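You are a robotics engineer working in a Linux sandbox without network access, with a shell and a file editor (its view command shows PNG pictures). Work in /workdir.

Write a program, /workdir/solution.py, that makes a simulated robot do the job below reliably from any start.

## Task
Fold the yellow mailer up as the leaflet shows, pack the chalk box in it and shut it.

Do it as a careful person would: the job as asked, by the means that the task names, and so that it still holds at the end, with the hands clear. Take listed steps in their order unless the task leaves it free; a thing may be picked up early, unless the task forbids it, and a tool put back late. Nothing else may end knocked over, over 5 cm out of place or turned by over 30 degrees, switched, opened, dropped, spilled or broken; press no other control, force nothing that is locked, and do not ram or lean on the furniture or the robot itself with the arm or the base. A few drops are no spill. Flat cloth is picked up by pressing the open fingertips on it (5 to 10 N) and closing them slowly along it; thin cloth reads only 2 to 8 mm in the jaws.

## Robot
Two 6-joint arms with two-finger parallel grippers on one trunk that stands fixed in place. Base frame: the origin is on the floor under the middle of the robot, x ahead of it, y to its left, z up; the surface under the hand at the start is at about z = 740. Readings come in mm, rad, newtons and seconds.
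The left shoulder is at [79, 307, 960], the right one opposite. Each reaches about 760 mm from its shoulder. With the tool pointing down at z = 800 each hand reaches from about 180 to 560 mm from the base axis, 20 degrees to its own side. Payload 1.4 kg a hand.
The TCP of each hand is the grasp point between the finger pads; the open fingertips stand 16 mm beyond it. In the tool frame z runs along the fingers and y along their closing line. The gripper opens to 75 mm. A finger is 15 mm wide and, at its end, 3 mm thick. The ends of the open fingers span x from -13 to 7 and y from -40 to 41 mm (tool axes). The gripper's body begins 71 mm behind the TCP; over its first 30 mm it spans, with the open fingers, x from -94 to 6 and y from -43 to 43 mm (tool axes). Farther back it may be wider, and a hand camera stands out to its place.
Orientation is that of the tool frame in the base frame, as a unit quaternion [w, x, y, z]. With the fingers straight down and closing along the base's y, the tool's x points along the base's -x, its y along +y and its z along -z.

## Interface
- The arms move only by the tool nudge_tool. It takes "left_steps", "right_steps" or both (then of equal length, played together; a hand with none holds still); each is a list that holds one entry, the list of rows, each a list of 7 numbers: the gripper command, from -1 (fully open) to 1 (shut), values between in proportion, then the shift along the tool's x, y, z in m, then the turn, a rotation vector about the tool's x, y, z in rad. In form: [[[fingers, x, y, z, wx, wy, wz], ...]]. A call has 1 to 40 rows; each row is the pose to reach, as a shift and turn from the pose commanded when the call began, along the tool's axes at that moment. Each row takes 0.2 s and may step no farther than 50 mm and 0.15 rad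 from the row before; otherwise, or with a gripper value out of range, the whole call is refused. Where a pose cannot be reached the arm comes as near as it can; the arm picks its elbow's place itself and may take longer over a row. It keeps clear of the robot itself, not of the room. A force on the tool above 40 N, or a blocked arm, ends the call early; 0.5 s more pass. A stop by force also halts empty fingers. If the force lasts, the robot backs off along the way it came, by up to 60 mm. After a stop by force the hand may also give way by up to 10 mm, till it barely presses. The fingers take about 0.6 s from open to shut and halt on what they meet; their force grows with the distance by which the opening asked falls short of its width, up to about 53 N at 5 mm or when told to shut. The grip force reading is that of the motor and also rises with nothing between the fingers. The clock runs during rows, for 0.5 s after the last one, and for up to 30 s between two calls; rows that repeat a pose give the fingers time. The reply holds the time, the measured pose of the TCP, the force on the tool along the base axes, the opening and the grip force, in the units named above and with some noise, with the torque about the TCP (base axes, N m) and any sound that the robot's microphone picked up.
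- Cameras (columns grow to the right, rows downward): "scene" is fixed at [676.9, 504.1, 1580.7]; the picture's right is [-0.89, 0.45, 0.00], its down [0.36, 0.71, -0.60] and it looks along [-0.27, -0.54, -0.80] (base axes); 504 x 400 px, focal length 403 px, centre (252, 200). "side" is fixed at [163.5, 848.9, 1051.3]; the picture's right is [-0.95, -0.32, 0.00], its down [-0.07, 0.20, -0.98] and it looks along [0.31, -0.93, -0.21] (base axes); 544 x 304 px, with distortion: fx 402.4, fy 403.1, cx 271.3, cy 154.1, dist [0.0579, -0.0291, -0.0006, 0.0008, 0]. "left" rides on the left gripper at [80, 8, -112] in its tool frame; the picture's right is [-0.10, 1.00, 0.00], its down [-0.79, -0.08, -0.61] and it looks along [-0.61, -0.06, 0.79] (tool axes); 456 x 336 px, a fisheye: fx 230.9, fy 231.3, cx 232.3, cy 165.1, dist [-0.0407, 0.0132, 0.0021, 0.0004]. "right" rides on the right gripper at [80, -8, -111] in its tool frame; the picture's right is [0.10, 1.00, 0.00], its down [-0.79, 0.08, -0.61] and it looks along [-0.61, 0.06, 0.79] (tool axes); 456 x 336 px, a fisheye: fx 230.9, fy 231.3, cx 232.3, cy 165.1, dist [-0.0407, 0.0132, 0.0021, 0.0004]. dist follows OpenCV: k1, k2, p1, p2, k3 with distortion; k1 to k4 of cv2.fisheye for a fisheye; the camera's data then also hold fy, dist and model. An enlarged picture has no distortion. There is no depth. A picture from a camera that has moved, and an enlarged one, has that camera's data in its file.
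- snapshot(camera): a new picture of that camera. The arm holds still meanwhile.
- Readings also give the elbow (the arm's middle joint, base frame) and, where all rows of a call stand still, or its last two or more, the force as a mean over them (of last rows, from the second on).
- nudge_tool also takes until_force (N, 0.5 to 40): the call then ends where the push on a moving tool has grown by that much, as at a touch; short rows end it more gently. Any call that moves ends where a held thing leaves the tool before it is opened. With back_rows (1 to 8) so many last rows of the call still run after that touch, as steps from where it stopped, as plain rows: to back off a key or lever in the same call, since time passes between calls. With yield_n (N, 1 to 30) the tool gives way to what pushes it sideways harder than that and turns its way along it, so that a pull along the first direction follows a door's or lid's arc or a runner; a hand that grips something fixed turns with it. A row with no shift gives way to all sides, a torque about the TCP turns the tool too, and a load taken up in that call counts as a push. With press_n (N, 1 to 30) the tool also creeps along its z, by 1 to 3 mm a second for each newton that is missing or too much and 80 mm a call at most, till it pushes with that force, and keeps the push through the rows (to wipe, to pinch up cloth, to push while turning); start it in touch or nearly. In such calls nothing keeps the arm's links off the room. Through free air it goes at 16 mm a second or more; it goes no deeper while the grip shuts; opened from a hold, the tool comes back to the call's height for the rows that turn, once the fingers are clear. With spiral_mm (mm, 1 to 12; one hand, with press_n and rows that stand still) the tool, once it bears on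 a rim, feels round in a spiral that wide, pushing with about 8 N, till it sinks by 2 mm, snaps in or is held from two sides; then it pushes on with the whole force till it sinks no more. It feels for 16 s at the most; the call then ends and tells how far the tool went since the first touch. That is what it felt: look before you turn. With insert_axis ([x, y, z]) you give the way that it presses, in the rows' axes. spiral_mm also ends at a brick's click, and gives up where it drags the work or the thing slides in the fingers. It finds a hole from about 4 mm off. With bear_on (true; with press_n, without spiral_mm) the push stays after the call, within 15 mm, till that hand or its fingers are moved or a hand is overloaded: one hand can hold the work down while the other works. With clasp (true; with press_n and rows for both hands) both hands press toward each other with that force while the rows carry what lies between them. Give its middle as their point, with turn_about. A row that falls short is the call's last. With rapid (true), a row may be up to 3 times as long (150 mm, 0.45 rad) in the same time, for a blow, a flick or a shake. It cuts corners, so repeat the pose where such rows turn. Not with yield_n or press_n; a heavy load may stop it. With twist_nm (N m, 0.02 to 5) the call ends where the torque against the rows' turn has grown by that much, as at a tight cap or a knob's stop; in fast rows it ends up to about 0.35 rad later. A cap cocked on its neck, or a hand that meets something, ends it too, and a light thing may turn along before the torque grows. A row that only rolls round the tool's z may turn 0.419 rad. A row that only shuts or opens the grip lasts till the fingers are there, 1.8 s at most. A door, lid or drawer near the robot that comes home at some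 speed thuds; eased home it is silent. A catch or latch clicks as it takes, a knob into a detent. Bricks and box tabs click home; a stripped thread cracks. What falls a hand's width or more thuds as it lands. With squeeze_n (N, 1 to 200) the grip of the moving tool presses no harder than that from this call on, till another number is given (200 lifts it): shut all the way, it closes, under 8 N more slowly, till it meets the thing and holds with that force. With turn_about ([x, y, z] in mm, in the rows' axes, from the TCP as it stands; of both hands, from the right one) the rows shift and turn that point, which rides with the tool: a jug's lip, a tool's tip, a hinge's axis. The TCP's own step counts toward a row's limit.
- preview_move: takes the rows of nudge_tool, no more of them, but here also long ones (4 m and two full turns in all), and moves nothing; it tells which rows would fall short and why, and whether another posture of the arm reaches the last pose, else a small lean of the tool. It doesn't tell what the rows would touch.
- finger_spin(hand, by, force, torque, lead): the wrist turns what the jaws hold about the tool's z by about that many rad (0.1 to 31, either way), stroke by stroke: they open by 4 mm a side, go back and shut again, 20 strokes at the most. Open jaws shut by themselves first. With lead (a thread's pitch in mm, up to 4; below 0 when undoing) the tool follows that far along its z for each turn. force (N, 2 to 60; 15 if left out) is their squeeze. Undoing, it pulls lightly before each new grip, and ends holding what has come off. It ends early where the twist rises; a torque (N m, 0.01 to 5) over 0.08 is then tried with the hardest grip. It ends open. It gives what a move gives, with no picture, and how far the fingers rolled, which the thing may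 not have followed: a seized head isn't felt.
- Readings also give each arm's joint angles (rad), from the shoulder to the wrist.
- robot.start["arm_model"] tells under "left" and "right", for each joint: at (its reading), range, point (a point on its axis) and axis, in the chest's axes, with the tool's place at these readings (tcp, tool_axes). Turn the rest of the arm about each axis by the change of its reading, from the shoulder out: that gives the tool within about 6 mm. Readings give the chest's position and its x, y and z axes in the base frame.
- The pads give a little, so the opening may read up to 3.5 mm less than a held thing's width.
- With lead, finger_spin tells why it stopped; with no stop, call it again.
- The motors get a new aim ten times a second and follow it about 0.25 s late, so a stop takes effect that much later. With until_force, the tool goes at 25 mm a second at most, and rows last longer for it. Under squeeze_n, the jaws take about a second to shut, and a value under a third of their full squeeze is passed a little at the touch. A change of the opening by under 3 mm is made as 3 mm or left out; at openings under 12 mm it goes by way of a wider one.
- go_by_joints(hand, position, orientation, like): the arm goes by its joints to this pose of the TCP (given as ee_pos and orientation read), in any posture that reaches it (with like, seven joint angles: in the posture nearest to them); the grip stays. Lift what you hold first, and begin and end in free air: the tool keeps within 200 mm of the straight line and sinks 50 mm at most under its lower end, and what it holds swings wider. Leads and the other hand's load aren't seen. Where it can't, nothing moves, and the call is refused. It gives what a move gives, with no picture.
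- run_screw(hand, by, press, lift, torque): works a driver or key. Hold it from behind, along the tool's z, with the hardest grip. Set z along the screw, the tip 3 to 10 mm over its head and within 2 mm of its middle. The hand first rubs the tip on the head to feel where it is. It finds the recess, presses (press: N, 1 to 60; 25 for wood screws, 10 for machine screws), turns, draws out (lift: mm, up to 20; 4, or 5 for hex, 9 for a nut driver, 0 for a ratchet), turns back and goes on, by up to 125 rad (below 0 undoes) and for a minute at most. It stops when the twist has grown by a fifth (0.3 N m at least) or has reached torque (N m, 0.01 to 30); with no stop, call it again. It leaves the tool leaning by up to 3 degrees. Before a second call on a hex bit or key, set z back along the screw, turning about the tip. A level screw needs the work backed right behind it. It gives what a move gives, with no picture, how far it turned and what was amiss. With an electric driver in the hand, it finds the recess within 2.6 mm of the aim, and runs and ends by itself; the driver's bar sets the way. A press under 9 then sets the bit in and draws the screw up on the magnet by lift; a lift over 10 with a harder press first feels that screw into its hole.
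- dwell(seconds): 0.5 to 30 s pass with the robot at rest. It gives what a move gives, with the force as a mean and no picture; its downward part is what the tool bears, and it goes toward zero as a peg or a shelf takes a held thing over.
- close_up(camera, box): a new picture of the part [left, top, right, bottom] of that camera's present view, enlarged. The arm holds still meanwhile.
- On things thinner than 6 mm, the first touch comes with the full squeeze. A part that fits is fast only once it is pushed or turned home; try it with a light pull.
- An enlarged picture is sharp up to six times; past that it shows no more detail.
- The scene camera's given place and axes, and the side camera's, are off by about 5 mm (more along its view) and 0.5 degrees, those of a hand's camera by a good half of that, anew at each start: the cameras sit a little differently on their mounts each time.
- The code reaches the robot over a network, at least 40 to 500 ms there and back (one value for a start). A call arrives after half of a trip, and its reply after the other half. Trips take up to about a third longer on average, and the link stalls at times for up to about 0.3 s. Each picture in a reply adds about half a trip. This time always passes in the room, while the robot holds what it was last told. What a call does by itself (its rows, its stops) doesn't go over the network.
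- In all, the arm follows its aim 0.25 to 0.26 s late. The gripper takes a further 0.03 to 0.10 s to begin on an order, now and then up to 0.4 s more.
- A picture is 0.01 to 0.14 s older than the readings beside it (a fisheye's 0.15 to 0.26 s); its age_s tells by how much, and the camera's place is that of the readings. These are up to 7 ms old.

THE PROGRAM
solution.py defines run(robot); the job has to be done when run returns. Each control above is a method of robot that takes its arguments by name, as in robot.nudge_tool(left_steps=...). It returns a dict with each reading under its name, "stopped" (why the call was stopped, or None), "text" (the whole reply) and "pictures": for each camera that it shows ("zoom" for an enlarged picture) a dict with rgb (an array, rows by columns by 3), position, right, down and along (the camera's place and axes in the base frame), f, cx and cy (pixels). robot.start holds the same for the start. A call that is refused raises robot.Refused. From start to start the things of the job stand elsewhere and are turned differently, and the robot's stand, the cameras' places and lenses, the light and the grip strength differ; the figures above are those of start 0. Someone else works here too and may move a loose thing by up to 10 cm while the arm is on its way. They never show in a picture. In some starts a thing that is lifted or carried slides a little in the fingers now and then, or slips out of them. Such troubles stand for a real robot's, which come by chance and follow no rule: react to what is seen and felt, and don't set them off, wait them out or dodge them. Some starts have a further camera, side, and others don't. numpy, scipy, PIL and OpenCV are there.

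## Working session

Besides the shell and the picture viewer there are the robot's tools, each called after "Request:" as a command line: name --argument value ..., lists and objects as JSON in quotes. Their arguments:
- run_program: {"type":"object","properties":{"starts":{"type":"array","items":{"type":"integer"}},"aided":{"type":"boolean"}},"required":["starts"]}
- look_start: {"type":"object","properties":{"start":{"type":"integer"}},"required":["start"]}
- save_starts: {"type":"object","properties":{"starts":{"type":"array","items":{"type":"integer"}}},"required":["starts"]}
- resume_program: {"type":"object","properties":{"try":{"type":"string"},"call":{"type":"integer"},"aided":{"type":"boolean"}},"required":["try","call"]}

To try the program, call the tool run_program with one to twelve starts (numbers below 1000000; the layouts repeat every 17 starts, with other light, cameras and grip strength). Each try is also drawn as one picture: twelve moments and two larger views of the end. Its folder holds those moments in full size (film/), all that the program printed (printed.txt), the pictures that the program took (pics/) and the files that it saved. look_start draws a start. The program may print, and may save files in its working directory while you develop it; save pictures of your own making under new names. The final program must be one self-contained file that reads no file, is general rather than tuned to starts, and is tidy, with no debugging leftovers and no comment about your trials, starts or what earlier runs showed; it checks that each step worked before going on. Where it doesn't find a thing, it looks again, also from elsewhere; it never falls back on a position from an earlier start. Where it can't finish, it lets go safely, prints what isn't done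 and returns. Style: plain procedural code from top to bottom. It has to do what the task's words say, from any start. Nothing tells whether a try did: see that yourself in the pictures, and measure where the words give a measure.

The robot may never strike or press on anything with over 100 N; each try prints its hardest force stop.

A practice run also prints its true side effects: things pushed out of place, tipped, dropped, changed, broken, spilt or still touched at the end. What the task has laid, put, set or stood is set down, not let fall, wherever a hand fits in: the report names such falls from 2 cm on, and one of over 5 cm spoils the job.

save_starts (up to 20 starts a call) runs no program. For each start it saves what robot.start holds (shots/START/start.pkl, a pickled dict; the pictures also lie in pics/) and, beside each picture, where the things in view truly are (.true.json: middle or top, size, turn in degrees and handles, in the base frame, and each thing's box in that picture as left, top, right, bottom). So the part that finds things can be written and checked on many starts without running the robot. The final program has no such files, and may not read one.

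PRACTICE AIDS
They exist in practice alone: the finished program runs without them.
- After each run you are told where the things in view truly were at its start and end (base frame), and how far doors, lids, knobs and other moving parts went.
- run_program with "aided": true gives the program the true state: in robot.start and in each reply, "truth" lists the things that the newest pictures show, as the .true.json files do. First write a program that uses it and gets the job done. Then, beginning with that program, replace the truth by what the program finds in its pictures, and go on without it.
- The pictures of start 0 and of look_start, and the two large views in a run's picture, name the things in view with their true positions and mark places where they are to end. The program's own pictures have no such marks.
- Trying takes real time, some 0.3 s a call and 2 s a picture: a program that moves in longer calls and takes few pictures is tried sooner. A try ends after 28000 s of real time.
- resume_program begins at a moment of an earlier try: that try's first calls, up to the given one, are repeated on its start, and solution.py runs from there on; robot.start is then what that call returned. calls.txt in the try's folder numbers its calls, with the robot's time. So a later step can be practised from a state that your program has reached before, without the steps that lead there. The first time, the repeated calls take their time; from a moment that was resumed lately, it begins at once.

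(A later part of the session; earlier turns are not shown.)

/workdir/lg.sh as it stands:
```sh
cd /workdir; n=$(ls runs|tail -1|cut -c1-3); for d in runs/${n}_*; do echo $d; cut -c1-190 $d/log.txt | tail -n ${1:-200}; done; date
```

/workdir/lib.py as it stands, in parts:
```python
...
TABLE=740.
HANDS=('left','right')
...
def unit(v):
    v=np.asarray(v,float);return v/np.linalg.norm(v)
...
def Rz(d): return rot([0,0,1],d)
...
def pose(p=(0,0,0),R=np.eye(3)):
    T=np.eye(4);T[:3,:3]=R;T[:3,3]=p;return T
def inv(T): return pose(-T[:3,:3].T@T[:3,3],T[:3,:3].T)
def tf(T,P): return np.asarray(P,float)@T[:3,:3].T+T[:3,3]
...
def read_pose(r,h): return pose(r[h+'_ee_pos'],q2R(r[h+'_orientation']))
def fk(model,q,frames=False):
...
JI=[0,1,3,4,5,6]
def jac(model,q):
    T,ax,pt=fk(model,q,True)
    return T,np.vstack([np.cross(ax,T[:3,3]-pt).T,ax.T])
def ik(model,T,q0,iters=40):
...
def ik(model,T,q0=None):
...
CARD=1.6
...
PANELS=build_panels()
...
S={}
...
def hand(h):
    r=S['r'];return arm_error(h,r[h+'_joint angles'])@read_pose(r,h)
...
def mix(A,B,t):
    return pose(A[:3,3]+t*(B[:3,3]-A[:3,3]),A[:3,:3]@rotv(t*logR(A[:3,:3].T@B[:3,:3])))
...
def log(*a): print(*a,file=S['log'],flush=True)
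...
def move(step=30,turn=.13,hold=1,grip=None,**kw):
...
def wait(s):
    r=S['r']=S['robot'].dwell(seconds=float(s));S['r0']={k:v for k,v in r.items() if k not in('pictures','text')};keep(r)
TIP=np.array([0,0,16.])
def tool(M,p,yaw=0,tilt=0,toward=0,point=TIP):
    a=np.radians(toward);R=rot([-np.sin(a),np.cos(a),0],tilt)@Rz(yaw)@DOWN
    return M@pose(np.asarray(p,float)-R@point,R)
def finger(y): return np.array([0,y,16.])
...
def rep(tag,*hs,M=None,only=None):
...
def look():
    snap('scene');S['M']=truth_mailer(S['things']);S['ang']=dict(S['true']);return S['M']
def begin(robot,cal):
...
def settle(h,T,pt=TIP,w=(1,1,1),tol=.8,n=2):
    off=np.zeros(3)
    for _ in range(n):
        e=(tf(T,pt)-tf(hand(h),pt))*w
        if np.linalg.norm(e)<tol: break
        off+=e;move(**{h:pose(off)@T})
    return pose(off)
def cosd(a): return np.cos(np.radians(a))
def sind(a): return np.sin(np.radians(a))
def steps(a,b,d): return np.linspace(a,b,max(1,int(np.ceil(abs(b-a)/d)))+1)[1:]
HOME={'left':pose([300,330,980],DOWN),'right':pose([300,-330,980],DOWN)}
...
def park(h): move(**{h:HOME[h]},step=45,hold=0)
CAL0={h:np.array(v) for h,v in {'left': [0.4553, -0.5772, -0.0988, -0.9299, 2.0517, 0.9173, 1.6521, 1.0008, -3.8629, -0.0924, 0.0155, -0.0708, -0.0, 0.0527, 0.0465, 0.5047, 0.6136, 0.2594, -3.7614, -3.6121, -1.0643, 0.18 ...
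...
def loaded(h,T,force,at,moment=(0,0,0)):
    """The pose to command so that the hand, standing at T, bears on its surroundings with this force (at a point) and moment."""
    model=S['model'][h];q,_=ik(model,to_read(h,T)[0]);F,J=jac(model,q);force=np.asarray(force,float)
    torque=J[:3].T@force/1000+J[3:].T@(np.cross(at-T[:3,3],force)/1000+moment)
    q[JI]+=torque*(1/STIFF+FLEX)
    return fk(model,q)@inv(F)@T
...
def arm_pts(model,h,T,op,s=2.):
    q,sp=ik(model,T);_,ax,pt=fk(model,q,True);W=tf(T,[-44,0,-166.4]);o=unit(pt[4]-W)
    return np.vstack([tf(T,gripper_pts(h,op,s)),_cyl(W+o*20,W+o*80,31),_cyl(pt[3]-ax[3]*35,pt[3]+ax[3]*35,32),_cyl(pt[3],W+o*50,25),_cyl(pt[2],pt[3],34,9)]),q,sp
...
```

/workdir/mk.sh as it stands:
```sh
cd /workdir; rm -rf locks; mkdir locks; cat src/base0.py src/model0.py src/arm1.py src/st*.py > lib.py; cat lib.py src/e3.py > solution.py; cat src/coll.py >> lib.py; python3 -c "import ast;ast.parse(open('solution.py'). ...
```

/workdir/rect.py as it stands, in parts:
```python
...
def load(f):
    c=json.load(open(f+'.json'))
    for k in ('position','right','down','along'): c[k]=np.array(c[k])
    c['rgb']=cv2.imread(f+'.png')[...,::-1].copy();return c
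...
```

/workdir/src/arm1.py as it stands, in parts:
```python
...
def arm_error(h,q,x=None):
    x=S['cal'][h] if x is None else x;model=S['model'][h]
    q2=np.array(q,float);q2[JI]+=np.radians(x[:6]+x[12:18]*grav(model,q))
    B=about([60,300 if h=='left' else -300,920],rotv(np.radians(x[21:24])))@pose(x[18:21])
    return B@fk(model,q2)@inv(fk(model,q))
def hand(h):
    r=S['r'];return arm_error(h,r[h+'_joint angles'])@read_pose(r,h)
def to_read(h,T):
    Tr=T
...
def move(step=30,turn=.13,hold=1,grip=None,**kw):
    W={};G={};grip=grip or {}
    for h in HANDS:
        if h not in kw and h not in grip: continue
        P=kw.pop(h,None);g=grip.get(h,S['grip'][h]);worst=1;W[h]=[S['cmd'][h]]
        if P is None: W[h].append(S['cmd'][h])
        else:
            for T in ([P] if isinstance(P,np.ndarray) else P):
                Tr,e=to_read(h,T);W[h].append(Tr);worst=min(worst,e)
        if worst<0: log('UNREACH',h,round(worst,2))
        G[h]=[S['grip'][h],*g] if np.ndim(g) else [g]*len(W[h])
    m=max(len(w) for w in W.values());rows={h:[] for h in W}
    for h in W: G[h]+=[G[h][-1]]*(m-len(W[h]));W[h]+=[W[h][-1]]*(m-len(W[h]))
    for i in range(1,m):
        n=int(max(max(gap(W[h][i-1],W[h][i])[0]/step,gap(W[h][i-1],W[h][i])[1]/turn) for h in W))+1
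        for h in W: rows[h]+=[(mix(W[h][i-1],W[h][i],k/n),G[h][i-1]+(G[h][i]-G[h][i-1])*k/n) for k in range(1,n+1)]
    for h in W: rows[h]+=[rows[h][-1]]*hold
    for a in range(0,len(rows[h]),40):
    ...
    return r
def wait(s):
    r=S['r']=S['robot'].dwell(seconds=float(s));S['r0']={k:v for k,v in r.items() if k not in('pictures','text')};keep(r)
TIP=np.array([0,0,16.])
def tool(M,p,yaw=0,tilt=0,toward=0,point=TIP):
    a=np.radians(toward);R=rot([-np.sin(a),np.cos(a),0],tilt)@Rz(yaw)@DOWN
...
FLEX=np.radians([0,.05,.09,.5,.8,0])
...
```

```bash
cd /workdir
cat > src/st1.py <<'E'
def azim(M): return np.degrees(np.arctan2(M[1,0],M[0,0]))
def flat(x,y,az): return pose([x,y,TABLE],Rz(az))
def on_card(p,margin=11):
    ring=np.array(p)+margin*np.array([[cosd(a),sind(a)] for a in range(0,360,45)])
    return all(any(cv2.pointPolygonTest(q['outline'].astype('f4'),(float(u),float(v)),True)>-1.5 for q in PANELS.values()) for u,v in ring)
def slide_blank(goal):
    M=S['M'];mid=azim(mix(M,goal,.5));lean={'left':90,'right':-90};P={}
    for h in HANDS:
        way=np.array([cosd(lean[h]-mid),sind(lean[h]-mid)]);P[h]=next(way*r for r in range(150,60,-5) if on_card(way*r))
    spot=lambda h,M:tf(M,[*P[h],CARD])
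    at=lambda h,p:tool(np.eye(4),p,0,10,lean[h])
    move(**{h:[at(h,spot(h,M)+[0,0,z]) for z in (90,10)] for h in HANDS},grip={h:0 for h in HANDS},hold=0)
    move(**{h:loaded(h,at(h,spot(h,M)),[0,0,-7],spot(h,M)) for h in HANDS},step=8);rep('press',*HANDS)
    path={h:[] for h in HANDS}
    for t in steps(0,1,1/8):
        for h in HANDS:
            p=spot(h,mix(M,goal,t));d=unit(p-spot(h,mix(M,goal,t-.02)));path[h].append(loaded(h,at(h,p),3.5*d+[0,0,-7],p))
    move(**path,step=14);rep('slid',*HANDS,M=goal)
    move(**{h:[pose([0,0,z])@hand(h) for z in (6,90)] for h in HANDS},hold=0)
def bring_blank(goal):
    n=int(abs(azim(goal)-azim(S['M']))/52)+1
    for k in range(n):
        slide_blank(mix(S['M'],goal,1/(n-k)));look()
def nip(h,E,reach,name,roll=33,yaw=-90,down=26,squeeze=9):
    """E: frame on the hinge, x pointing inward; reach: distance of the free edge"""
    a=S['ang'].get(name,0);op=74;d=op-reach*cosd(a)-4;s=1 if yaw<0 else -1;w=op/2
    G=lambda z,t:tool(E,[d,0,z],yaw,t,0,finger(s*w))
    def L(t,N,k):
        T=G(CARD,t);return loaded(h,o@T,E[:3,:3]@[N*max(t,0)/130,0,-N],tf(T,finger(s*w*k)),E[:3,1]*.006*max(t,0))
    move(**{h:[G(90,0),G(10+52*sind(a),0)]},grip={h:op},squeeze_n=200);o=settle(h,G(10+52*sind(a),0),finger(s*w),(1,1,0))
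    move(**{h:[L(-1.2,0,0),L(-1.2,down,.1)]},step=8);rep('press',h,M=E)
    move(grip={h:0},squeeze_n=squeeze);rep('shut',h,M=E);w1=S['r'][h+'_opening']/2;d-=w-w1;w=w1
    for t0,t1 in ((-1.2,roll*.6),(roll*.6,roll)):
        move(**{h:[L(t,down,1) for t in steps(t0,t1,4)]},hold=0,turn=.149);rep('roll',h,M=E)
    wait(3);ok=S['r'][h+'_opening']>2*w-15;rep('held',h,M=E)
    move(**{h:[L(roll/2,down,1),L(roll/2,0,1)] if ok else pose([0,0,3])@hand(h)},hold=0)
    move(grip={h:op},squeeze_n=200,**{h:pose([0,0,8])@hand(h)},hold=2)
    move(**{h:pose([0,0,70])@hand(h)},hold=0)
def lift_edge(h,F,reach,name,**kw):
    for _ in range(3):
        nip(h,S['M']@F,reach,name,**kw);look();rep('nipped')
        if S['ang'][name]>12: break
def spring(angle,rest): return .007*(angle-max(rest,.55*(angle-11)))
def pinch_fold(h,F,name,at,goal,seconds,yaw):
    E=S['M']@F;a=S['ang'][name];op=26
    G=lambda b,r,lean=None:tool(E,[-r*cosd(b),0,.8+r*sind(b)],yaw,(b if lean is None else lean)-90,0)
    r=max(24,(op/2*cosd(at)+4)/sind(a)) if at-a<10 else 34
    mid=a if at-a<10 else np.degrees(np.arcsin((op/2*cosd(at)+3)/r))
    far=G(mid,r,at)@pose([0,0,-45])if at-a<10 else pose(E[:3,0]*-32)@G(mid,r,at)
    move(**{h:[pose([0,0,60])@far,far]},grip={h:op},squeeze_n=200);o=settle(h,far,tol=1.5)
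    move(**{h:o@G(mid,r,at)},step=8);rep('around',h,M=E)
    move(grip={h:0},**{h:o@G(at,r)},hold=2);rep('pinch',h,M=E)
    L=lambda b,rest:loaded(h,G(b,r),[0,0,-1.5-spring(b,rest)/.075],tf(E,[75*spring(b,rest)/(spring(b,rest)+.11),0,0]))
    move(**{h:[L(b,a) for b in steps(at,goal,7)]});rep('folded',h,M=E)
    if seconds: wait(seconds)
    back=(.65-.1*np.exp(-seconds/7))*(goal-11)
    move(**{h:[L(b,back) for b in steps(goal,back,7)]},hold=0);rep('back',h,M=E)
    move(grip={h:30},**{h:G(back,r+3)},hold=2)
    move(**{h:[G(back,70),pose([0,0,50])@G(back,70)]},hold=0);rep('free',h,M=E)
def front_wall():
    park('right');lift_edge('left',pose([-56,40,0]),51.2,'front wall');park('left')
    pinch_fold('right',pose([-56,35,0]),'front wall',36,108,8,-90);park('right');look();rep('first')
    pinch_fold('left',pose([-56,45,0]),'front wall',72,150,15,-90);look();rep('front')
E
cat > src/st2.py <<'E'
def hold_floor(h,u,v,yaw,lean,toward,force=26,push=(0,0)):
    M=S['M'];T=tool(M,[u,v,CARD],yaw,lean,toward)
    return loaded(h,T,M[:3,:3]@[*push,-force],tf(T,TIP))
def back_wall():
    lift_edge('left',pose([217.6,0,0],Rz(180)),45.9,'tuck flap',yaw=90,roll=30)
    M=S['M'];E=M@pose([56,0,0]);flap=S['ang']['tuck flap'];edge=161.6+45.9*cosd(flap)
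    P=lambda r,a:np.array([r*cosd(a),0,r*sind(a)])
    G=lambda p,lean:tool(E,p,-90,lean,0)
    above=lambda z:tool(M,[-10,0,z],-90,25,180)
    move(left=[G([edge+25,0,70],55),G([edge+12,0,8],55)],right=[above(120),above(70)],grip=dict(left=0,right=0),hold=0)
    move(right=above(10));o=settle('left',G([edge+12,0,5],55))
    move(right=hold_floor('right',-10,0,-90,25,180),step=8);rep('hold',*HANDS,M=E)
    move(left=o@G([edge-8,0,5],55),step=8);rep('under','left',M=E)
    move(left=[o@G(P(r,a),l) for r,a,l in ((edge-14,5,57),(188,15,60),(178,30,62),(170,48,62))],step=20);look();rep('lifted','left',M=E)
    def L(r,a,lean,rest=0,slant=0):
        m=max(0,spring(a,rest));n=np.array([-sind(a),0,cosd(a)]);p=P(r,a)-n*3
        f=m/r*1000*(n-np.tan(np.radians(slant))*P(1,a))
        return loaded('left',G(p,lean),E[:3,:3]@f,tf(E,p))
    move(left=[L(r,a,l,0,30) for r,a,l in ((120,57,60),(80,63,58),(55,68,55),(43,72,52))],step=15);look();rep('slid in',*HANDS,M=E)
    move(left=[L(43,a,np.interp(a,[72,120],[52,38]),0,np.interp(a,[72,120],[10,25])) for a in steps(72,122,6)]);look();rep('over',*HANDS,M=E)
    move(right=[above(6),tool(M,[-35,0,65],-90,28,180),tool(M,[-150,0,130],-90,25,180),HOME['right']],hold=0);rep('left alone','left',M=E)
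    move(left=[L(43,a,np.interp(a,[122,150],[38,15]),0,25) for a in steps(122,150,6)]);look();rep('folded','left',M=E)
    wait(15)
    move(left=[L(43,a,np.interp(a,[90,150],[45,15]),88,20) for a in steps(150,80,7)]+[G([70,0,70],45),G([90,0,200],20)],hold=0);look();rep('back wall')
E
cat > src/e3.py <<'E'
def run(robot):
    begin(robot,CAL0);look()
    bring_blank(flat(350,40,90));log('M',S['M'][:2,3],azim(S['M']))
    front_wall();log('M',S['M'][:2,3],azim(S['M']))
    back_wall()
E
sh mk.sh; cat > reach.py <<'E'
exec(open('lib.py').read())
st=pickle.load(open('shots/0/start.pkl','rb'));model=st['arm_model']
def sp(h,T): return round(float(ik(model[h],T)[1]),2)
def body(h,T,op=30):
    a=arm_pts(model[h],h,T,op,6)[0];a=a[np.abs(a[:,1])<250]
    return round(float(np.hypot(np.maximum(a[:,0]-140,0),np.maximum(np.maximum(820-a[:,2],a[:,2]-860),0)).min()-15)) if len(a) else 999
if __name__=='__main__':
  for xc in (350,406):
    M=flat(xc,40,90)
    for yaw in(-90,90):
        print(xc,yaw,'R pinch',[sp('right',tool(M@pose([-56,35,0]),[-30*cosd(a),0,30*sind(a)],yaw,a-90,0)) for a in(36,70,108,120)],'L',[sp('left',tool(M@pose([-56,45,0]),[-30*cosd(a),0,30*sind(a)],yaw,a-90,0)) for a in(65,72,90,160)],
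          'hold',sp('right',tool(M,[-10,0,0],yaw,25,180)),'wedge',[sp('left',tool(M,[u,0,z],yaw,l,0)) for u,z,l in((280,5,55),(170,126,62),(70,40,52),(20,20,15))],'nip',[sp('left',tool(M@pose([217.6,0,0],Rz(180)),[-10,0,0],yaw,l,0)) for l in (0,33)])
E
python3 reach.py
```

```text
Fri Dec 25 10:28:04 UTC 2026
350 -90 R pinch [0.68, 1.08, 0.33, -0.06] L [-0.04, 0.23, 0.7, 0.48] hold 1.19 wedge [0.46, 0.49, 0.64, 1.03] nip [-0.95, -0.51]
350 90 R pinch [-0.35, -0.26, -0.03, 0.05] L [0.07, 0.02, -0.08, -0.04] hold -0.23 wedge [-0.21, -0.53, -0.79, -0.4] nip [1.0, 0.79]
406 -90 R pinch [0.65, 1.01, 0.15, -2.17] L [-2.18, -0.05, 0.57, 0.44] hold 1.03 wedge [0.34, 0.42, 0.64, 0.88] nip [-0.98, -0.6]
406 90 R pinch [-0.46, -0.38, -0.14, -0.05] L [-0.03, -0.08, -0.19, -0.16] hold -0.34 wedge [-0.31, -0.62, -0.84, -0.5] nip [0.89, 0.67]
```

```bash
cd /workdir; python3 - <<'E'
s=open('/workdir/src/st1.py').read()
s=s.replace("a=S['ang'][name];op=26","a=S['ang'][name];op=26 if a<30 else 40")
s=s.replace("r=max(24,(op/2*cosd(at)+4)/sind(a)) if at-a<10 else 34","r=26 if a>30 else 32")
s=s.replace("mid=a if at-a<10 else","mid=a if a>30 else").replace("pose([0,0,-45])if at-a<10 else","pose([0,0,-45])if a>30 else")
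s=s.replace("'front wall',72,150","'front wall',76,150")
open('/workdir/src/st1.py','w').write(s)
E
sh mk.sh
```

```text
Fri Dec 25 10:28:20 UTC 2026
```

Request:
resume_program --try "runs/024_start0" --call 8 --aided true

```text
start 0: the program ran to its end; ended at 295 s after 121 calls; force stops 4, the hardest at 61 N; side effects: none; picture: runs/027_start0/film.png
truly, at the start (base frame, mm): yellow mailer middle [360.0, -37.0, 741.0], turned -73.0 degrees; chalk box middle [449.0, -312.0, 752.0], turned -96.0 degrees; yellow mailer inside top [363.0, -36.0, 742.0], turned -73.0 degrees; yellow mailer right front ear middle [318.0, -173.0, 741.0], turned to -0.0 degrees (shut 90.0, open 0.0); bed knob middle [284.0, 565.0, 753.0], turned 90.0 degrees; yellow mailer right inner wall middle [413.0, -207.0, 741.0], turned to 0.0 degrees (shut 90.0, open 0.0); yellow mailer right wall top middle [404.0, -180.0, 741.0], turned to 0.0 degrees (shut 90.0, open 0.0); yellow mailer right outer wall middle [396.0, -153.0, 741.0], turned to 0.0 degrees (shut 90.0, open 0.0); bed knob middle [324.0, 615.0, 753.0], turned 90.0 degrees; yellow mailer front wall middle [282.0, -61.0, 741.0], turned to 0.0 degrees (shut 90.0, open 0.0); tennis ball middle [537.0, 387.0, 773.0], turned 82.0 degrees; yellow mailer right back ear middle [471.0, -125.0, 741.0], turned to 0.0 degrees (shut 90.0, open 0.0); crown board middle [474.0, 575.0, 744.0], turned -89.0 degrees; shelf divider middle [314.0, 690.0, 767.0], turned -85.0 degrees; yellow mailer back wall middle [438.0, -12.0, 741.0], turned to -0.0 degrees (shut 90.0, open 0.0); yellow mailer left inner wall middle [307.0, 133.0, 741.0], turned to 0.0 degrees (shut 90.0, open 0.0)
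truly, at the end (base frame, mm): yellow mailer middle [285.0, 170.0, 741.0], turned -6.0 degrees; chalk box middle [449.0, -312.0, 752.0], turned -96.0 degrees; yellow mailer inside top [286.0, 174.0, 742.0], turned -6.0 degrees; yellow mailer lid middle [301.0, 332.0, 741.0], turned to -0.0 degrees (shut 90.0, open 0.0); yellow mailer tuck flap middle [309.0, 410.0, 741.0], turned to -0.0 degrees (shut 90.0, open 0.0); yellow mailer back wall middle [293.0, 252.0, 741.0], turned to 0.0 degrees (shut 90.0, open 0.0); yellow mailer right lid wing middle [408.0, 324.0, 741.0], turned to 0.6 degrees (shut 90.0, open 0.0); yellow mailer left lid wing middle [195.0, 345.0, 741.0], turned to 0.6 degrees (shut 90.0, open 0.0); yellow mailer right back ear middle [410.0, 239.0, 741.0], turned to 0.5 degrees (shut 90.0, open 0.0); yellow mailer left back ear middle [176.0, 262.0, 741.0], turned to 0.3 degrees (shut 90.0, open 0.0); tennis ball middle [537.0, 387.0, 773.0], turned 82.0 degrees; yellow mailer right outer wall middle [407.0, 158.0, 741.0], turned to -0.0 degrees (shut 90.0, open 0.0); yellow mailer left outer wall middle [164.0, 182.0, 741.0], turned to -0.7 degrees (shut 90.0, open 0.0); yellow mailer right wall top middle [435.0, 155.0, 741.0], turned to 0.0 degrees (shut 90.0, open 0.0); yellow mailer left wall top middle [136.0, 185.0, 740.0], turned to -0.1 degrees (shut 90.0, open 0.0); yellow mailer right inner wall middle [462.0, 153.0, 741.0], turned to 0.0 degrees (shut 90.0, open 0.0)
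truly, parts that move: yellow mailer right front ear turns from 90 (shut) to 0 (open) degrees: -0 at the start, -0 to 0.1 on the way, 0.1 at the end; yellow mailer right inner wall turns from 90 (shut) to 0 (open) degrees: 0 at the start, 0 to 0.1 on the way, 0 at the end; yellow mailer right wall top turns from 90 (shut) to 0 (open) degrees: 0 at the start, 0 to 0 on the way, 0 at the end; yellow mailer right outer wall turns from 90 (shut) to 0 (open) degrees: 0 at the start, -0.1 to 0.1 on the way, -0 at the end; yellow mailer front wall turns from 90 (shut) to 0 (open) degrees: 0 at the start, -0.4 to 0.2 on the way, -0 at the end; yellow mailer right back ear turns from 90 (shut) to 0 (open) degrees: 0 at the start, 0 to 0.6 on the way, 0.5 at the end; yellow mailer back wall turns from 90 (shut) to 0 (open) degrees: -0 at the start, -0.3 to 0.1 on the way, 0 at the end; yellow mailer left inner wall turns from 90 (shut) to 0 (open) degrees: 0 at the start, 0 to 0 on the way, 0 at the end
```

```bash
cd /workdir; sh lg.sh
```

```text
runs/027_start0
resumed /workdir/runs/024_start0/hist.pkl
21.2 press | L[137.8  66.4   2.2] p6 F[0 0 9] my-0.0 op0.0 g36 | R[-102.1  -47.4   -1.1] p-5 F[0 0 6] my0.1 op0.0 g41 | 
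26.0 slid | L[138.5  59.9   2.4] p10 F[ 2 -6  8] my-0.0 op0.0 g37 | R[-94.7 -55.8  -0. ] p-10 F[-1  2  4] my0.1 op0.0 g40 |  | M[-9.2 13.7] 39 t0
M [349.7  44.3] 80.11340114644524
38.3 press | L[-14.5   1.8  -1.1] p-1 F[ 2  1 28] my0.7 op73.4 g0 | 
44.1 shut | L[-16.5   1.5  -1.2] p-1 F[ 1  2 26] my0.3 op69.4 g6 | 
46.4 roll | L[3.7 3.1 3.3] p15 F[ 0  0 28] my-0.3 op38.3 g0 | 
47.9 roll | L[20.   3.2 -1.1] p25 F[ 2 -1 24] my0.5 op5.4 g0 | 
48.6 held | L[14.7  2.3  5.1] p27 F[-1 -2  0] my0.1 op0.0 g0 | 
53.8 nipped | 
63.0 press | L[24.8 35.9 12.5] p1 F[ 0 -1  1] my0.0 op74.2 g0 | 
68.6 shut | L[26.3 37.  10.5] p1 F[1 0 0] my0.0 op0.0 g28 | 
70.5 roll | L[55.4 52.5  2. ] p12 F[-3 -4  5] my-0.0 op0.0 g27 | 
72.0 roll | L[54.9 53.2  1.1] p21 F[ 0 -2 16] my-0.0 op0.0 g27 | 
75.7 held | L[55.  53.1  1.1] p21 F[ 0 -3 17] my-0.1 op0.0 g27 | 
81.6 nipped | 
90.3 press | L[26.  37.8 14.1] p0 F[1 0 1] my0.1 op73.7 g0 | 
95.8 shut | L[27.1 38.9 12.5] p-0 F[1 0 0] my0.0 op0.0 g15 | 
97.7 roll | L[60.6 56.2  2.2] p10 F[-2 -3  7] my-0.0 op0.0 g15 | 
99.2 roll | L[60.  56.8  1.4] p19 F[ 0 -2 16] my-0.0 op0.0 g15 | 
102.9 held | L[59.8 57.1  1.4] p20 F[ 0 -1 18] my-0.1 op0.0 g15 | 
108.6 nipped | 
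118.7 around | R[-27.6  -0.8  16.3] p-54 F[-1  0  2] my0.0 op25.9 g0 | 
119.9 pinch | R[-24.8  -0.   19.3] p-54 F[-2  0 -2] my-0.0 op0.0 g40 | 
123.4 folded | R[ 8.  -6.4 17.7] p19 F[-3  2  0] my-0.1 op0.0 g40 | 
134.6 back | R[-17.9  -2.3  24.5] p-28 F[ 1 -1 -1] my0.0 op0.0 g40 | 
137.4 free | R[-30.2  -4.5 113.1] p-30 F[ 4 -5 -2] my0.1 op30.0 g0 | 
139.4 first | 
148.6 around | L[-71.8 -14.8   2.4] p8 F[-4  0  5] my0.0 op25.7 g0 | 
150.1 pinch | L[-5.3  7.1  1. ] p1 F[-2 -1 -1] my0.1 op0.0 g41 |  | M[45.8  1.4] -4 t0
154.2 folded | L[-11.4 -38.6  61.8] p68 F[ 0 -1  0] my-0.0 op0.0 g41 |  | M[47.9  1.5] -4 t0
172.4 back | L[-36.1 -35.3 112.3] p13 F[ 3  3 -1] my0.1 op0.0 g41 |  | M[47.9  1.5] -4 t0
175.1 free | L[-15.3 -24.5 197.9] p12 F[-2 -2 -1] my-0.0 op30.0 g0 |  | M[47.9  1.5] -4 t0
175.1 front | 
M [355.2  94.1] 74.7278816622587
184.5 press | L[-10.7   3.3   2.7] p-9 F[ 7  2 32] my1.1 op72.9 g0 |  | M[23.9  8.4] 2 t0
189.3 shut | L[-42.1   5.   -2.8] p-3 F[ 0  2 29] my0.2 op0.0 g8 |  | M[23.   8.9] 2 t0
191.1 roll | L[-37.3   5.3   0.7] p13 F[-8  4 23] my0.1 op0.0 g5 |  | M[23.   8.9] 2 t0
192.4 roll | L[-24.4   1.    0.5] p21 F[-9  3 21] my0.2 op0.0 g5 |  | M[10.8 16. ] 2 t0
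196.0 held | L[-24.4   0.9   0.5] p21 F[-9  4 21] my0.2 op0.0 g4 |  | M[10.7 15.9] 2 t0
200.8 nipped | 
208.4 press | L[-11.9   5.5   3.7] p-10 F[ 8  3 36] my1.2 op72.4 g0 |  | M[31.4  9.4] 3 t0
213.0 shut | L[-44.    6.8  -2.3] p-3 F[ 1  3 30] my0.2 op0.0 g9 |  | M[31.   9.6] 3 t0
214.8 roll | L[-39.    7.4   0.9] p12 F[-7  4 25] my0.1 op0.0 g6 |  | M[31.   9.6] 3 t0
216.1 roll | L[-29.2   3.8   0.7] p22 F[-8  5 21] my0.1 op0.0 g6 |  | M[22.2 15.4] 2 t0
219.8 held | L[-29.1   3.8   0.6] p21 F[-7  5 22] my0.2 op0.0 g6 |  | M[22.1 15.4] 2 t0
224.7 nipped | 
STOP stopped in row 10 (left hand): the force on the tool passed its limit at 41 N (the readings are from after the stop); the commanded pose is now the measured one
232.0 press | L[-4.3 14.4 14.7] p-15 F[1 0 5] my-0.0 op73.7 g0 |  | M[34.6 10.6] 2 t0
237.4 shut | L[-12.3   9.7   6.5] p-13 F[0 1 0] my-0.0 op0.0 g23 |  | M[26.2 12.2] 3 t0
STOP stopped in row 7 (left hand): the force on the tool passed its limit at 40 N (the readings are from after the stop); the commanded pose is now the measured one
239.6 roll | L[-77.6 -49.9   4.5] p6 F[1 0 1] my-0.0 op0.0 g0 |  | M[83.1 43.5] 7 t0
241.5 roll | L[-76.9 -61.7   1.6] p32 F[ 0  6 22] my0.1 op0.0 g0 |  | M[83.9 46.5] 7 t0
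245.1 held | L[-77.  -61.7   1.7] p32 F[ 2  7 22] my0.1 op0.0 g0 |  | M[84.  46.5] 7 t0
249.2 nipped | 
UNREACH left -0.33
NOTE left ['row 16: joint 4 at its end (1 is at the shoulder); short by 5.0 mm and 0.07 rad)']
UNREACH left -0.05
NOTE left ['ow 5: joint 4 at its end (1 is at the shoulder); short by 17.0 mm and 0.035 rad)']
UNREACH left -0.06
STOP stopped in row 2 (left hand): the force on the tool passed its limit at 61 N (the readings are from after the stop); the commanded pose is now the measured one
NOTE right ["ow 15 (row 15: the arm would meet the robot's body; short by 3.0 mm and 0.0 rad)"]
260.9 hold | L[213.6  -0.4   5.6] p53 F[-4  2  1] my0.1 op0.0 g0 | R[-165.2   12.2   -3.6] p-9 F[-3  0  8] my0.0 op0.0 g41 | 
NOTE left ['row 1: joint 4 at its end (1 is at the shoulder); short by 8.0 mm and 0.017 rad)']
261.8 under | L[213.6  -0.4   5.6] p53 F[-2  2  1] my0.1 op0.0 g0 | 
UNREACH left -0.06
NOTE left ['ow 1: joint 4 at its end (1 is at the shoulder); short by 19.0 mm and 0.035 rad)']
262.7 lifted | L[213.7  -0.4   5.6] p53 F[-3  2  2] my0.1 op0.0 g0 | 
NOTE left ['ow 1: joint 4 at its end (1 is at the shoulder); short by 15.0 mm and 0.017 rad)']
263.8 slid in | L[213.7  -0.5   5.6] p53 F[-2  2  1] my0.1 op0.0 g0 | R[-165.1   12.2   -3.6] p-9 F[-3  0  8] my-0.0 op0.0 g41 | 
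NOTE left ['ow 1: joint 4 at its end (1 is at the shoulder); short by 29.0 mm and 0.017 rad)']
265.0 over | L[213.6  -0.5   5.5] p53 F[-3  2  1] my0.1 op0.0 g0 | R[-165.1   12.2   -3.6] p-9 F[-3  1  8] my0.0 op0.0 g41 | 
270.9 left alone | L[217.   -0.7   5.5] p52 F[ 2 -1  1] my0.0 op0.0 g0 |  | M[9.1 3.6] -1 t0
274.5 folded | L[-19.6   4.7   5.5] p12 F[ 0  0 -2] my0.0 op0.0 g0 | 
294.8 back wall | 
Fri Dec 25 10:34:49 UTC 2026
```

```bash
cd /workdir; python3 - <<'E'
s=open('/workdir/src/st1.py').read()
s=s.replace("op=74;d=op-reach*cosd(a)-4;","op=74;d=op-reach*cosd(a)-5.5;")
s=s.replace("""    move(**{h:[L(-1.2,0,0),L(-1.2,down,.1)]},step=8);rep('press',h,M=E)
""","""    move(**{h:[L(-1.2,0,0)]},step=5,hold=1);rep('down',h,M=E)
    move(**{h:[L(-1.2,8,0)]},step=5,hold=1);rep('touch',h,M=E)
    move(grip={h:op-6},hold=2);rep('seat',h,M=E);w-=3;d-=3
    move(**{h:L(-1.2,down,.1)},step=10);rep('press',h,M=E)
""")
s=s.replace("""    wait(3);ok=S['r'][h+'_opening']>2*w-15;rep('held',h,M=E)
""","""        ok=S['r'][h+'_opening']>2*w-15
        if not ok: break
    if ok: wait(3);ok=S['r'][h+'_opening']>2*w-15;rep('held',h,M=E)
""")
s=s.replace("        if S['ang'][name]>12: break\n","        if S['ang'][name]>12: return\n    need(0,'nip')\n")
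s=s.replace("def pinch_fold(h,F,name,at,goal,seconds,yaw):","def pinch_fold(h,F,name,at,goal,seconds,yaw,carry=None):")
s=s.replace("""rep('back',h,M=E)
""","""rep('back',h,M=E)
    if carry is not None:
        M=S['M'];path=[]
        for t in steps(0,1,.2): E=mix(M,carry,t)@F;path.append(G(back,r))
        move(**{h:path},step=12);S['M']=carry
""")
s=s.replace("150,15,-90)","150,15,-90,flat(350,40,93))")
s=s.replace("look();rep('first')","look();rep('first');need(S['ang']['front wall']>45,'first')").replace("look();rep('front')","look();rep('front');need(S['ang']['front wall']>75,'front')")
open('/workdir/src/st1.py','w').write(s)
s=open('/workdir/src/arm1.py').read()
s=s.replace("def wait(s):\n","def need(ok,what):\n    if not ok: log('FAILED',what);raise SystemExit\ndef wait(s):\n")
s=s.replace("r=S['r']=S['robot'].dwell(seconds=float(s));","r=S['r']=S['robot'].dwell(seconds=float(s))\n    if r['stopped']: log('STOP',r['stopped']);S['cmd']={h:read_pose(r,h) for h in HANDS}\n    ")
s=s.replace("        if worst<0: log('UNREACH',h,round(worst,2))","        if worst<0: log('UNREACH',h,round(worst,2));need(worst>-.2,'reach')")
s=s.replace("raise SystemExit","raise StopIteration")
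open('/workdir/src/arm1.py','w').write(s)
E
cat > src/e3.py <<'E'
def run(robot):
    begin(robot,CAL0);look()
    try: job()
    except StopIteration: pass
def job():
    front_wall();log('M',S['M'][:2,3],azim(S['M']))
    back_wall()
E
sh mk.sh; head -16 runs/027_start0/calls.txt | tr '\n' ';'
```

```text
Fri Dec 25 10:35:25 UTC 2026
1 1.3 s nudge_tool;2 1.4 s snapshot;3 5.3 s nudge_tool;4 6.8 s nudge_tool;5 10.2 s nudge_tool;6 11.8 s nudge_tool;7 13.7 s nudge_tool;8 15.8 s nudge_tool;9 15.9 s snapshot;10 19.4 s nudge_tool;11 21.2 s nudge_tool;12 26.0 s nudge_tool;13 27.8 s nudge_tool;14 27.9 s snapshot;15 30.3 s nudge_tool;16 33.1 s nudge_tool;
```

Request:
resume_program --try "runs/027_start0" --call 13 --aided true

```text
start 0: the program ran to its end; ended at 198 s after 67 calls; force stops 0; side effects: none; picture: runs/028_start0/film.png
truly, at the start (base frame, mm): yellow mailer middle [360.0, -37.0, 741.0], turned -73.0 degrees; chalk box middle [449.0, -312.0, 752.0], turned -96.0 degrees; yellow mailer inside top [363.0, -36.0, 742.0], turned -73.0 degrees; yellow mailer right front ear middle [318.0, -173.0, 741.0], turned to -0.0 degrees (shut 90.0, open 0.0); bed knob middle [284.0, 565.0, 753.0], turned 90.0 degrees; yellow mailer right inner wall middle [413.0, -207.0, 741.0], turned to 0.0 degrees (shut 90.0, open 0.0); yellow mailer right wall top middle [404.0, -180.0, 741.0], turned to 0.0 degrees (shut 90.0, open 0.0); yellow mailer right outer wall middle [396.0, -153.0, 741.0], turned to 0.0 degrees (shut 90.0, open 0.0); bed knob middle [324.0, 615.0, 753.0], turned 90.0 degrees; yellow mailer front wall middle [282.0, -61.0, 741.0], turned to 0.0 degrees (shut 90.0, open 0.0); tennis ball middle [537.0, 387.0, 773.0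], turned 82.0 degrees; yellow mailer right back ear middle [471.0, -125.0, 741.0], turned to 0.0 degrees (shut 90.0, open 0.0); crown board middle [474.0, 575.0, 744.0], turned -89.0 degrees; shelf divider middle [314.0, 690.0, 767.0], turned -85.0 degrees; yellow mailer back wall middle [438.0, -12.0, 741.0], turned to -0.0 degrees (shut 90.0, open 0.0); yellow mailer left inner wall middle [307.0, 133.0, 741.0], turned to 0.0 degrees (shut 90.0, open 0.0)
truly, at the end (base frame, mm): yellow mailer middle [339.0, -46.0, 741.0], turned -7.0 degrees; chalk box middle [449.0, -312.0, 752.0], turned -96.0 degrees; yellow mailer inside top [340.0, -42.0, 742.0], turned -7.0 degrees; yellow mailer tuck flap middle [353.0, 63.0, 914.0], turned to -2.1 degrees (shut 90.0, open 0.0); yellow mailer lid middle [351.0, 49.0, 837.0], turned to 25.5 degrees (shut 90.0, open 0.0); yellow mailer left lid wing middle [245.0, 63.0, 840.0], turned to 0.3 degrees (shut 90.0, open 0.0); yellow mailer right lid wing middle [457.0, 36.0, 840.0], turned to 0.2 degrees (shut 90.0, open 0.0); yellow mailer back wall middle [348.0, 25.0, 762.0], turned to 54.5 degrees (shut 90.0, open 0.0); yellow mailer left back ear middle [231.0, 38.0, 761.0], turned to 0.3 degrees (shut 90.0, open 0.0); yellow mailer right back ear middle [465.0, 9.0, 761.0], turned to 0.3 degrees (shut 90.0, open 0.0); yellow mailer front wall middle [331.0, -109.0, 765.0], turned to 72.3 degrees (shut 90.0, open 0.0); yellow mailer left outer wall middle [218.0, -31.0, 741.0], turned to 0.0 degrees (shut 90.0, open 0.0); yellow mailer left front ear middle [214.0, -98.0, 763.0], turned to -8.6 degrees (shut 90.0, open 0.0); tennis ball middle [537.0, 387.0, 773.0], turned 82.0 degrees; yellow mailer right front ear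 middle [447.0, -127.0, 763.0], turned to -8.5 degrees (shut 90.0, open 0.0); yellow mailer left wall top middle [190.0, -27.0, 741.0], turned to -0.0 degrees (shut 90.0, open 0.0)
truly, parts that move: yellow mailer right front ear turns from 90 (shut) to 0 (open) degrees: -0 at the start, -21.9 to 0.2 on the way, -8.5 at the end; yellow mailer right inner wall turns from 90 (shut) to 0 (open) degrees: 0 at the start, 0 to 0 on the way, -0 at the end; yellow mailer right wall top turns from 90 (shut) to 0 (open) degrees: 0 at the start, 0 to 0 on the way, 0 at the end; yellow mailer right outer wall turns from 90 (shut) to 0 (open) degrees: 0 at the start, 0 to 0.1 on the way, -0 at the end; yellow mailer front wall turns from 90 (shut) to 0 (open) degrees: 0 at the start, 0 to 149.9 on the way, 72.3 at the end; yellow mailer right back ear turns from 90 (shut) to 0 (open) degrees: 0 at the start, 0 to 0.4 on the way, 0.3 at the end; yellow mailer back wall turns from 90 (shut) to 0 (open) degrees: -0 at the start, -0.1 to 89.5 on the way, 54.5 at the end; yellow mailer left inner wall turns from 90 (shut) to 0 (open) degrees: 0 at the start, 0 to 0 on the way, -0 at the end
```

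```bash
cd /workdir; sh lg.sh
```

```text
runs/028_start0
resumed /workdir/runs/027_start0/hist.pkl
34.4 down | L[-19.4   0.4   2.2] p-1 F[0 1 0] my0.0 op73.7 g0 | 
36.3 touch | L[-17.9  -0.5   0.4] p-2 F[2 2 8] my0.2 op73.7 g0 | 
37.7 seat | L[-18.1  -0.9   0.5] p-2 F[ 0  0 10] my-0.2 op68.3 g4 | 
39.6 press | L[-16.7  -0.4  -2.1] p-2 F[-2 -1 28] my-0.2 op68.3 g4 | 
45.4 shut | L[-16.8  -0.8  -1.9] p-2 F[ 0  0 26] my-0.4 op67.5 g10 | 
47.9 roll | L[-10.4   0.6   7.3] p17 F[-5 -1 28] my-0.9 op65.9 g8 | fw=26
49.5 roll | L[-3.7  2.8 10.2] p30 F[-5  2 28] my-0.5 op63.2 g6 | fw=44
53.1 held | L[-3.5  2.7 10.2] p30 F[-4  1 28] my-0.4 op63.2 g6 | 
58.3 nipped | fw=21
66.2 around | R[-29.4   0.7  14.9] p-54 F[-1  0  2] my-0.0 op25.9 g0 | 
67.5 pinch | R[-24.3  -1.   22. ] p-55 F[-1 -1  0] my-0.1 op1.6 g52 | bw=1 fw=33 | M[ 4.2 -1.9] 0 t1
71.2 folded | R[12.8 -0.2 33.6] p17 F[0 0 8] my-0.0 op1.6 g53 | bw=-0 fw=106 | M[ 2.6 -2. ] 0 t0
82.4 back | R[-15.7   0.5  30.2] p-30 F[-2  1  6] my0.1 op1.6 g52 | fw=59 | M[ 2.5 -2.4] 0 t0
85.1 free | R[-36.    1.3 109.1] p-30 F[ 1 -1 -3] my-0.0 op30.5 g0 |  | M[ 2.5 -2.4] 0 t0
87.1 first | 
93.4 around | L[-15.    0.9  25. ] p-14 F[0 0 1] my0.0 op40.5 g0 | 
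94.7 pinch | L[-4.6  1.1 28.2] p-15 F[-1 -1 -1] my-0.1 op1.4 g52 | fw=75
98.2 folded | L[23.8 -0.2 12.7] p59 F[ 2  2 11] my-0.3 op1.6 g53 | fw=148 lfe=-10 rfe=-9
116.4 back | L[ 0.3 -0.1 27.1] p-1 F[3 4 2] my0.1 op1.4 g53 | fw=89
121.1 free | L[  0.5   0.5 117.7] p-2 F[ 5  5 -2] my0.0 op30.5 g0 |  | M[ 2.  -0.1] -1 t0
121.1 front | 
M [350.  42.] 92.29929980752098
126.0 down | L[-14.5  -0.    2.4] p-1 F[ 0 -1  1] my0.1 op73.7 g0 | 
127.5 touch | L[-14.8   0.1   1.8] p-1 F[ 0  1 10] my0.1 op73.7 g0 | 
128.9 seat | L[-14.5   0.4   1.8] p-1 F[ 0  0 10] my0.0 op68.3 g3 | 
130.4 press | L[-15.3   0.2   0.7] p-1 F[ 1 -1 29] my-0.0 op68.3 g3 | 
136.2 shut | L[-15.2   0.1   0.6] p-1 F[ 0  0 29] my-0.3 op67.2 g10 | 
138.5 roll | L[-9.1  0.1 11. ] p17 F[-5 -2 27] my-0.8 op65.1 g6 | flap=27
139.8 roll | L[-3.4  0.2 15.7] p28 F[-5 -2 29] my-0.5 op62.1 g10 | flap=44
143.4 held | L[-3.3  0.1 15.8] p28 F[-4 -1 28] my-0.4 op62.1 g9 | 
148.0 nipped | flap=21
159.9 hold | L[216.   -1.    3.5] p55 F[0 0 1] my-0.0 op0.0 g39 | R[-83.    9.6  -8.6] p-21 F[ 0 -1 28] my-0.1 op0.0 g36 | fw=77
161.3 under | L[197.5  -1.3   3.5] p55 F[2 0 0] my0.0 op0.0 g39 | 
164.0 lifted | L[115.4  -1.  121.4] p61 F[1 0 0] my-0.0 op0.0 g39 | bw=35 l=14 flap=25
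167.1 slid in | L[ 8.8 -0.7 59.2] p57 F[7 3 6] my0.0 op0.0 g39 | R[-83.1   9.6  -8.7] p-21 F[-1  1 27] my-0.2 op0.0 g36 | bw=54 l=88 flap=15
170.2 over | L[-22.3  -0.9  66.3] p44 F[16  1 21] my0.1 op0.0 g39 | R[-83.2  10.   -9.6] p-21 F[-3  3 23] my-2.1 op0.0 g36 | bw=90 fw=74 l=54 flap=-19
175.2 left alone | L[-21.1  -1.4  26. ] p36 F[1 0 2] my0.1 op0.0 g39 | bw=60 fw=72 l=21 flap=-2 | M[-41.3  -1. ] 1 t0
177.1 folded | L[-16.7   6.7   0.6] p10 F[ 1 -1  6] my-0.0 op0.0 g39 | bw=59 l=26
197.6 back wall | bw=54
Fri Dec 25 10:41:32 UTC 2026
```

```bash
cd /workdir
python3 - <<'E'
s=open('/workdir/src/arm1.py').read()
s=s.replace("""    r=S['r'];return arm_error(h,r[h+'_joint angles'])@read_pose(r,h)
""","""    r=S['r'];q=np.array(r[h+'_joint angles']);F,J=jac(S['model'][h],q)
    torque=J[:3].T@r[h+'_ft_force']/1000+J[3:].T@r[h+'_torque'];bent=q.copy()
    bent[JI]+=FLEX*(torque-np.clip(torque,-FRICTION,FRICTION))
    return arm_error(h,q)@fk(S['model'][h],bent)@inv(F)@read_pose(r,h)
FRICTION=np.array([.5,.7,.7,.35,.12,.1])
""")
open('/workdir/src/arm1.py','w').write(s)
E
cat > src/st2.py <<'E'
def bear(h,T,force,at=None,off=np.eye(4)):
    at=tf(T,TIP) if at is None else at;force=np.asarray(force,float)
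    move(**{h:[off@loaded(h,T,force*2/np.linalg.norm(force),at)]},step=6,hold=1)
    move(**{h:[off@loaded(h,T,force*k,at) for k in (.15,.3,1)]},step=12)
def back_wall():
    M=S['M'];E=M@pose([56,0,0]);flap=S['ang']['tuck flap'];edge=161.6+45.9*cosd(flap)
    P=lambda r,a:np.array([r*cosd(a),0,r*sind(a)])
    G=lambda p,lean:tool(E,p,-90,lean,0)
    above=lambda z:tool(M,[-4,0,z],-90,22,180)
    move(left=[G([edge+25,0,70],55),G([edge+12,0,5],55)],right=[above(110),above(8)],grip=dict(left=0,right=0))
    o=settle('right',above(8),tol=1.5);bear('right',above(CARD+.7),[0,0,-25],off=o);rep('hold',*HANDS,M=E)
    move(left=G([edge-8,0,4],55),step=10,hold=0)
    move(left=[G(P(r,a),l) for r,a,l in ((edge-14,5,57),(188,15,60),(178,30,63),(170,46,65))],step=20);rep('lifted','left',M=E)
    move(left=G([75,0,70],65),step=15);look();rep('half in',*HANDS,M=E)
    move(left=G([35,0,19],65),step=15);look();rep('slid in',*HANDS,M=E)
    o=settle('left',G([35,0,19],65),tol=2);rep('slid in',*HANDS,M=E)
    def L(r,a,lean,rest=0,slant=0):
        m=max(0,spring(a,rest));n=np.array([-sind(a),0,cosd(a)]);p=P(r,a)-n*3
        f=m/r*1000*(n-np.tan(np.radians(slant))*P(1,a))
        return loaded('left',G(p,lean),E[:3,:3]@f,tf(E,p))
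    move(left=[L(42,a,np.interp(a,[40,120],[63,38]),0,np.interp(a,[72,120],[0,20])) for a in steps(40,80,6)]);look();rep('up',*HANDS,M=E)
    move(left=[L(42,a,np.interp(a,[40,120],[63,38]),0,np.interp(a,[72,120],[0,20])) for a in steps(80,122,6)]);look();rep('over',*HANDS,M=E)
    move(right=[above(6),tool(M,[-25,0,62],-90,28,180),tool(M,[-150,0,130],-90,25,180),HOME['right']],hold=0);rep('left alone','left',M=E)
    move(left=[L(42,a,np.interp(a,[122,150],[38,15]),0,25) for a in steps(122,150,6)]);look();rep('folded','left',M=E)
    wait(15)
    move(left=[L(42,a,np.interp(a,[90,150],[45,15]),88,20) for a in steps(150,80,7)]+[G([70,0,70],45),G([90,0,200],20)],hold=0);look();rep('back wall')
E
cat > src/e3.py <<'E'
def run(robot):
    begin(robot,CAL0);look()
    try: job()
    except StopIteration: pass
def job():
    back_wall()
E
sh mk.sh; grep -n -B1 -A2 " 148.0 s" runs/028_start0/calls.txt | tr '\n' ';'
```

```text
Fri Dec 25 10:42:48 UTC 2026
60-60 146.8 s nudge_tool;61:61 148.0 s nudge_tool;62-62 148.2 s snapshot;63-63 152.1 s nudge_tool;
```

Request:
resume_program --try "runs/028_start0" --call 61 --aided true

```text
start 0: the program ran to its end; ended at 201 s after 23 calls; force stops 0; side effects: none; picture: runs/029_start0/film.png
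truly, at the start (base frame, mm): yellow mailer middle [360.0, -37.0, 741.0], turned -73.0 degrees; chalk box middle [449.0, -312.0, 752.0], turned -96.0 degrees; yellow mailer inside top [363.0, -36.0, 742.0], turned -73.0 degrees; yellow mailer right front ear middle [318.0, -173.0, 741.0], turned to -0.0 degrees (shut 90.0, open 0.0); bed knob middle [284.0, 565.0, 753.0], turned 90.0 degrees; yellow mailer right inner wall middle [413.0, -207.0, 741.0], turned to 0.0 degrees (shut 90.0, open 0.0); yellow mailer right wall top middle [404.0, -180.0, 741.0], turned to 0.0 degrees (shut 90.0, open 0.0); yellow mailer right outer wall middle [396.0, -153.0, 741.0], turned to 0.0 degrees (shut 90.0, open 0.0); bed knob middle [324.0, 615.0, 753.0], turned 90.0 degrees; yellow mailer front wall middle [282.0, -61.0, 741.0], turned to 0.0 degrees (shut 90.0, open 0.0); tennis ball middle [537.0, 387.0, 773.0], turned 82.0 degrees; yellow mailer right back ear middle [471.0, -125.0, 741.0], turned to 0.0 degrees (shut 90.0, open 0.0); crown board middle [474.0, 575.0, 744.0], turned -89.0 degrees; shelf divider middle [314.0, 690.0, 767.0], turned -85.0 degrees; yellow mailer back wall middle [438.0, -12.0, 741.0], turned to -0.0 degrees (shut 90.0, open 0.0); yellow mailer left inner wall middle [307.0, 133.0, 741.0], turned to 0.0 degrees (shut 90.0, open 0.0)
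truly, at the end (base frame, mm): yellow mailer middle [350.0, 10.0, 741.0], turned 3.0 degrees; chalk box middle [449.0, -312.0, 752.0], turned -96.0 degrees; yellow mailer inside top [349.0, 14.0, 742.0], turned 3.0 degrees; yellow mailer tuck flap middle [347.0, 52.0, 924.0], turned to 17.4 degrees (shut 90.0, open 0.0); yellow mailer lid middle [346.0, 63.0, 848.0], turned to 2.3 degrees (shut 90.0, open 0.0); yellow mailer right lid wing middle [453.0, 69.0, 850.0], turned to 0.2 degrees (shut 90.0, open 0.0); yellow mailer left lid wing middle [240.0, 56.0, 850.0], turned to 0.3 degrees (shut 90.0, open 0.0); yellow mailer back wall middle [346.0, 66.0, 767.0], turned to 90.7 degrees (shut 90.0, open 0.0); yellow mailer right back ear middle [463.0, 77.0, 765.0], turned to -10.7 degrees (shut 90.0, open 0.0); yellow mailer left back ear middle [229.0, 63.0, 765.0], turned to -10.7 degrees (shut 90.0, open 0.0); yellow mailer front wall middle [353.0, -46.0, 767.0], turned to 88.7 degrees (shut 90.0, open 0.0); yellow mailer right outer wall middle [471.0, 18.0, 741.0], turned to 0.0 degrees (shut 90.0, open 0.0); yellow mailer left outer wall middle [228.0, 3.0, 741.0], turned to 0.0 degrees (shut 90.0, open 0.0); yellow mailer right wall top middle [500.0, 19.0, 741.0], turned to 0.0 degrees (shut 90.0, open 0.0); yellow mailer left wall top middle [199.0, 1.0, 741.0], turned to -0.0 degrees (shut 90.0, open 0.0); yellow mailer right front ear middle [470.0, -43.0, 765.0], turned to -9.5 degrees (shut 90.0, open 0.0)
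truly, parts that move: yellow mailer right front ear turns from 90 (shut) to 0 (open) degrees: -0 at the start, -21.9 to 0.2 on the way, -9.5 at the end; yellow mailer right inner wall turns from 90 (shut) to 0 (open) degrees: 0 at the start, 0 to 0 on the way, -0 at the end; yellow mailer right wall top turns from 90 (shut) to 0 (open) degrees: 0 at the start, 0 to 0 on the way, 0 at the end; yellow mailer right outer wall turns from 90 (shut) to 0 (open) degrees: 0 at the start, 0 to 0.2 on the way, 0 at the end; yellow mailer front wall turns from 90 (shut) to 0 (open) degrees: 0 at the start, 0 to 149.9 on the way, 88.7 at the end; yellow mailer right back ear turns from 90 (shut) to 0 (open) degrees: 0 at the start, -24.7 to 0.4 on the way, -10.7 at the end; yellow mailer back wall turns from 90 (shut) to 0 (open) degrees: -0 at the start, -0.1 to 150.7 on the way, 90.7 at the end; yellow mailer left inner wall turns from 90 (shut) to 0 (open) degrees: 0 at the start, 0 to 0 on the way, -0 at the end
```

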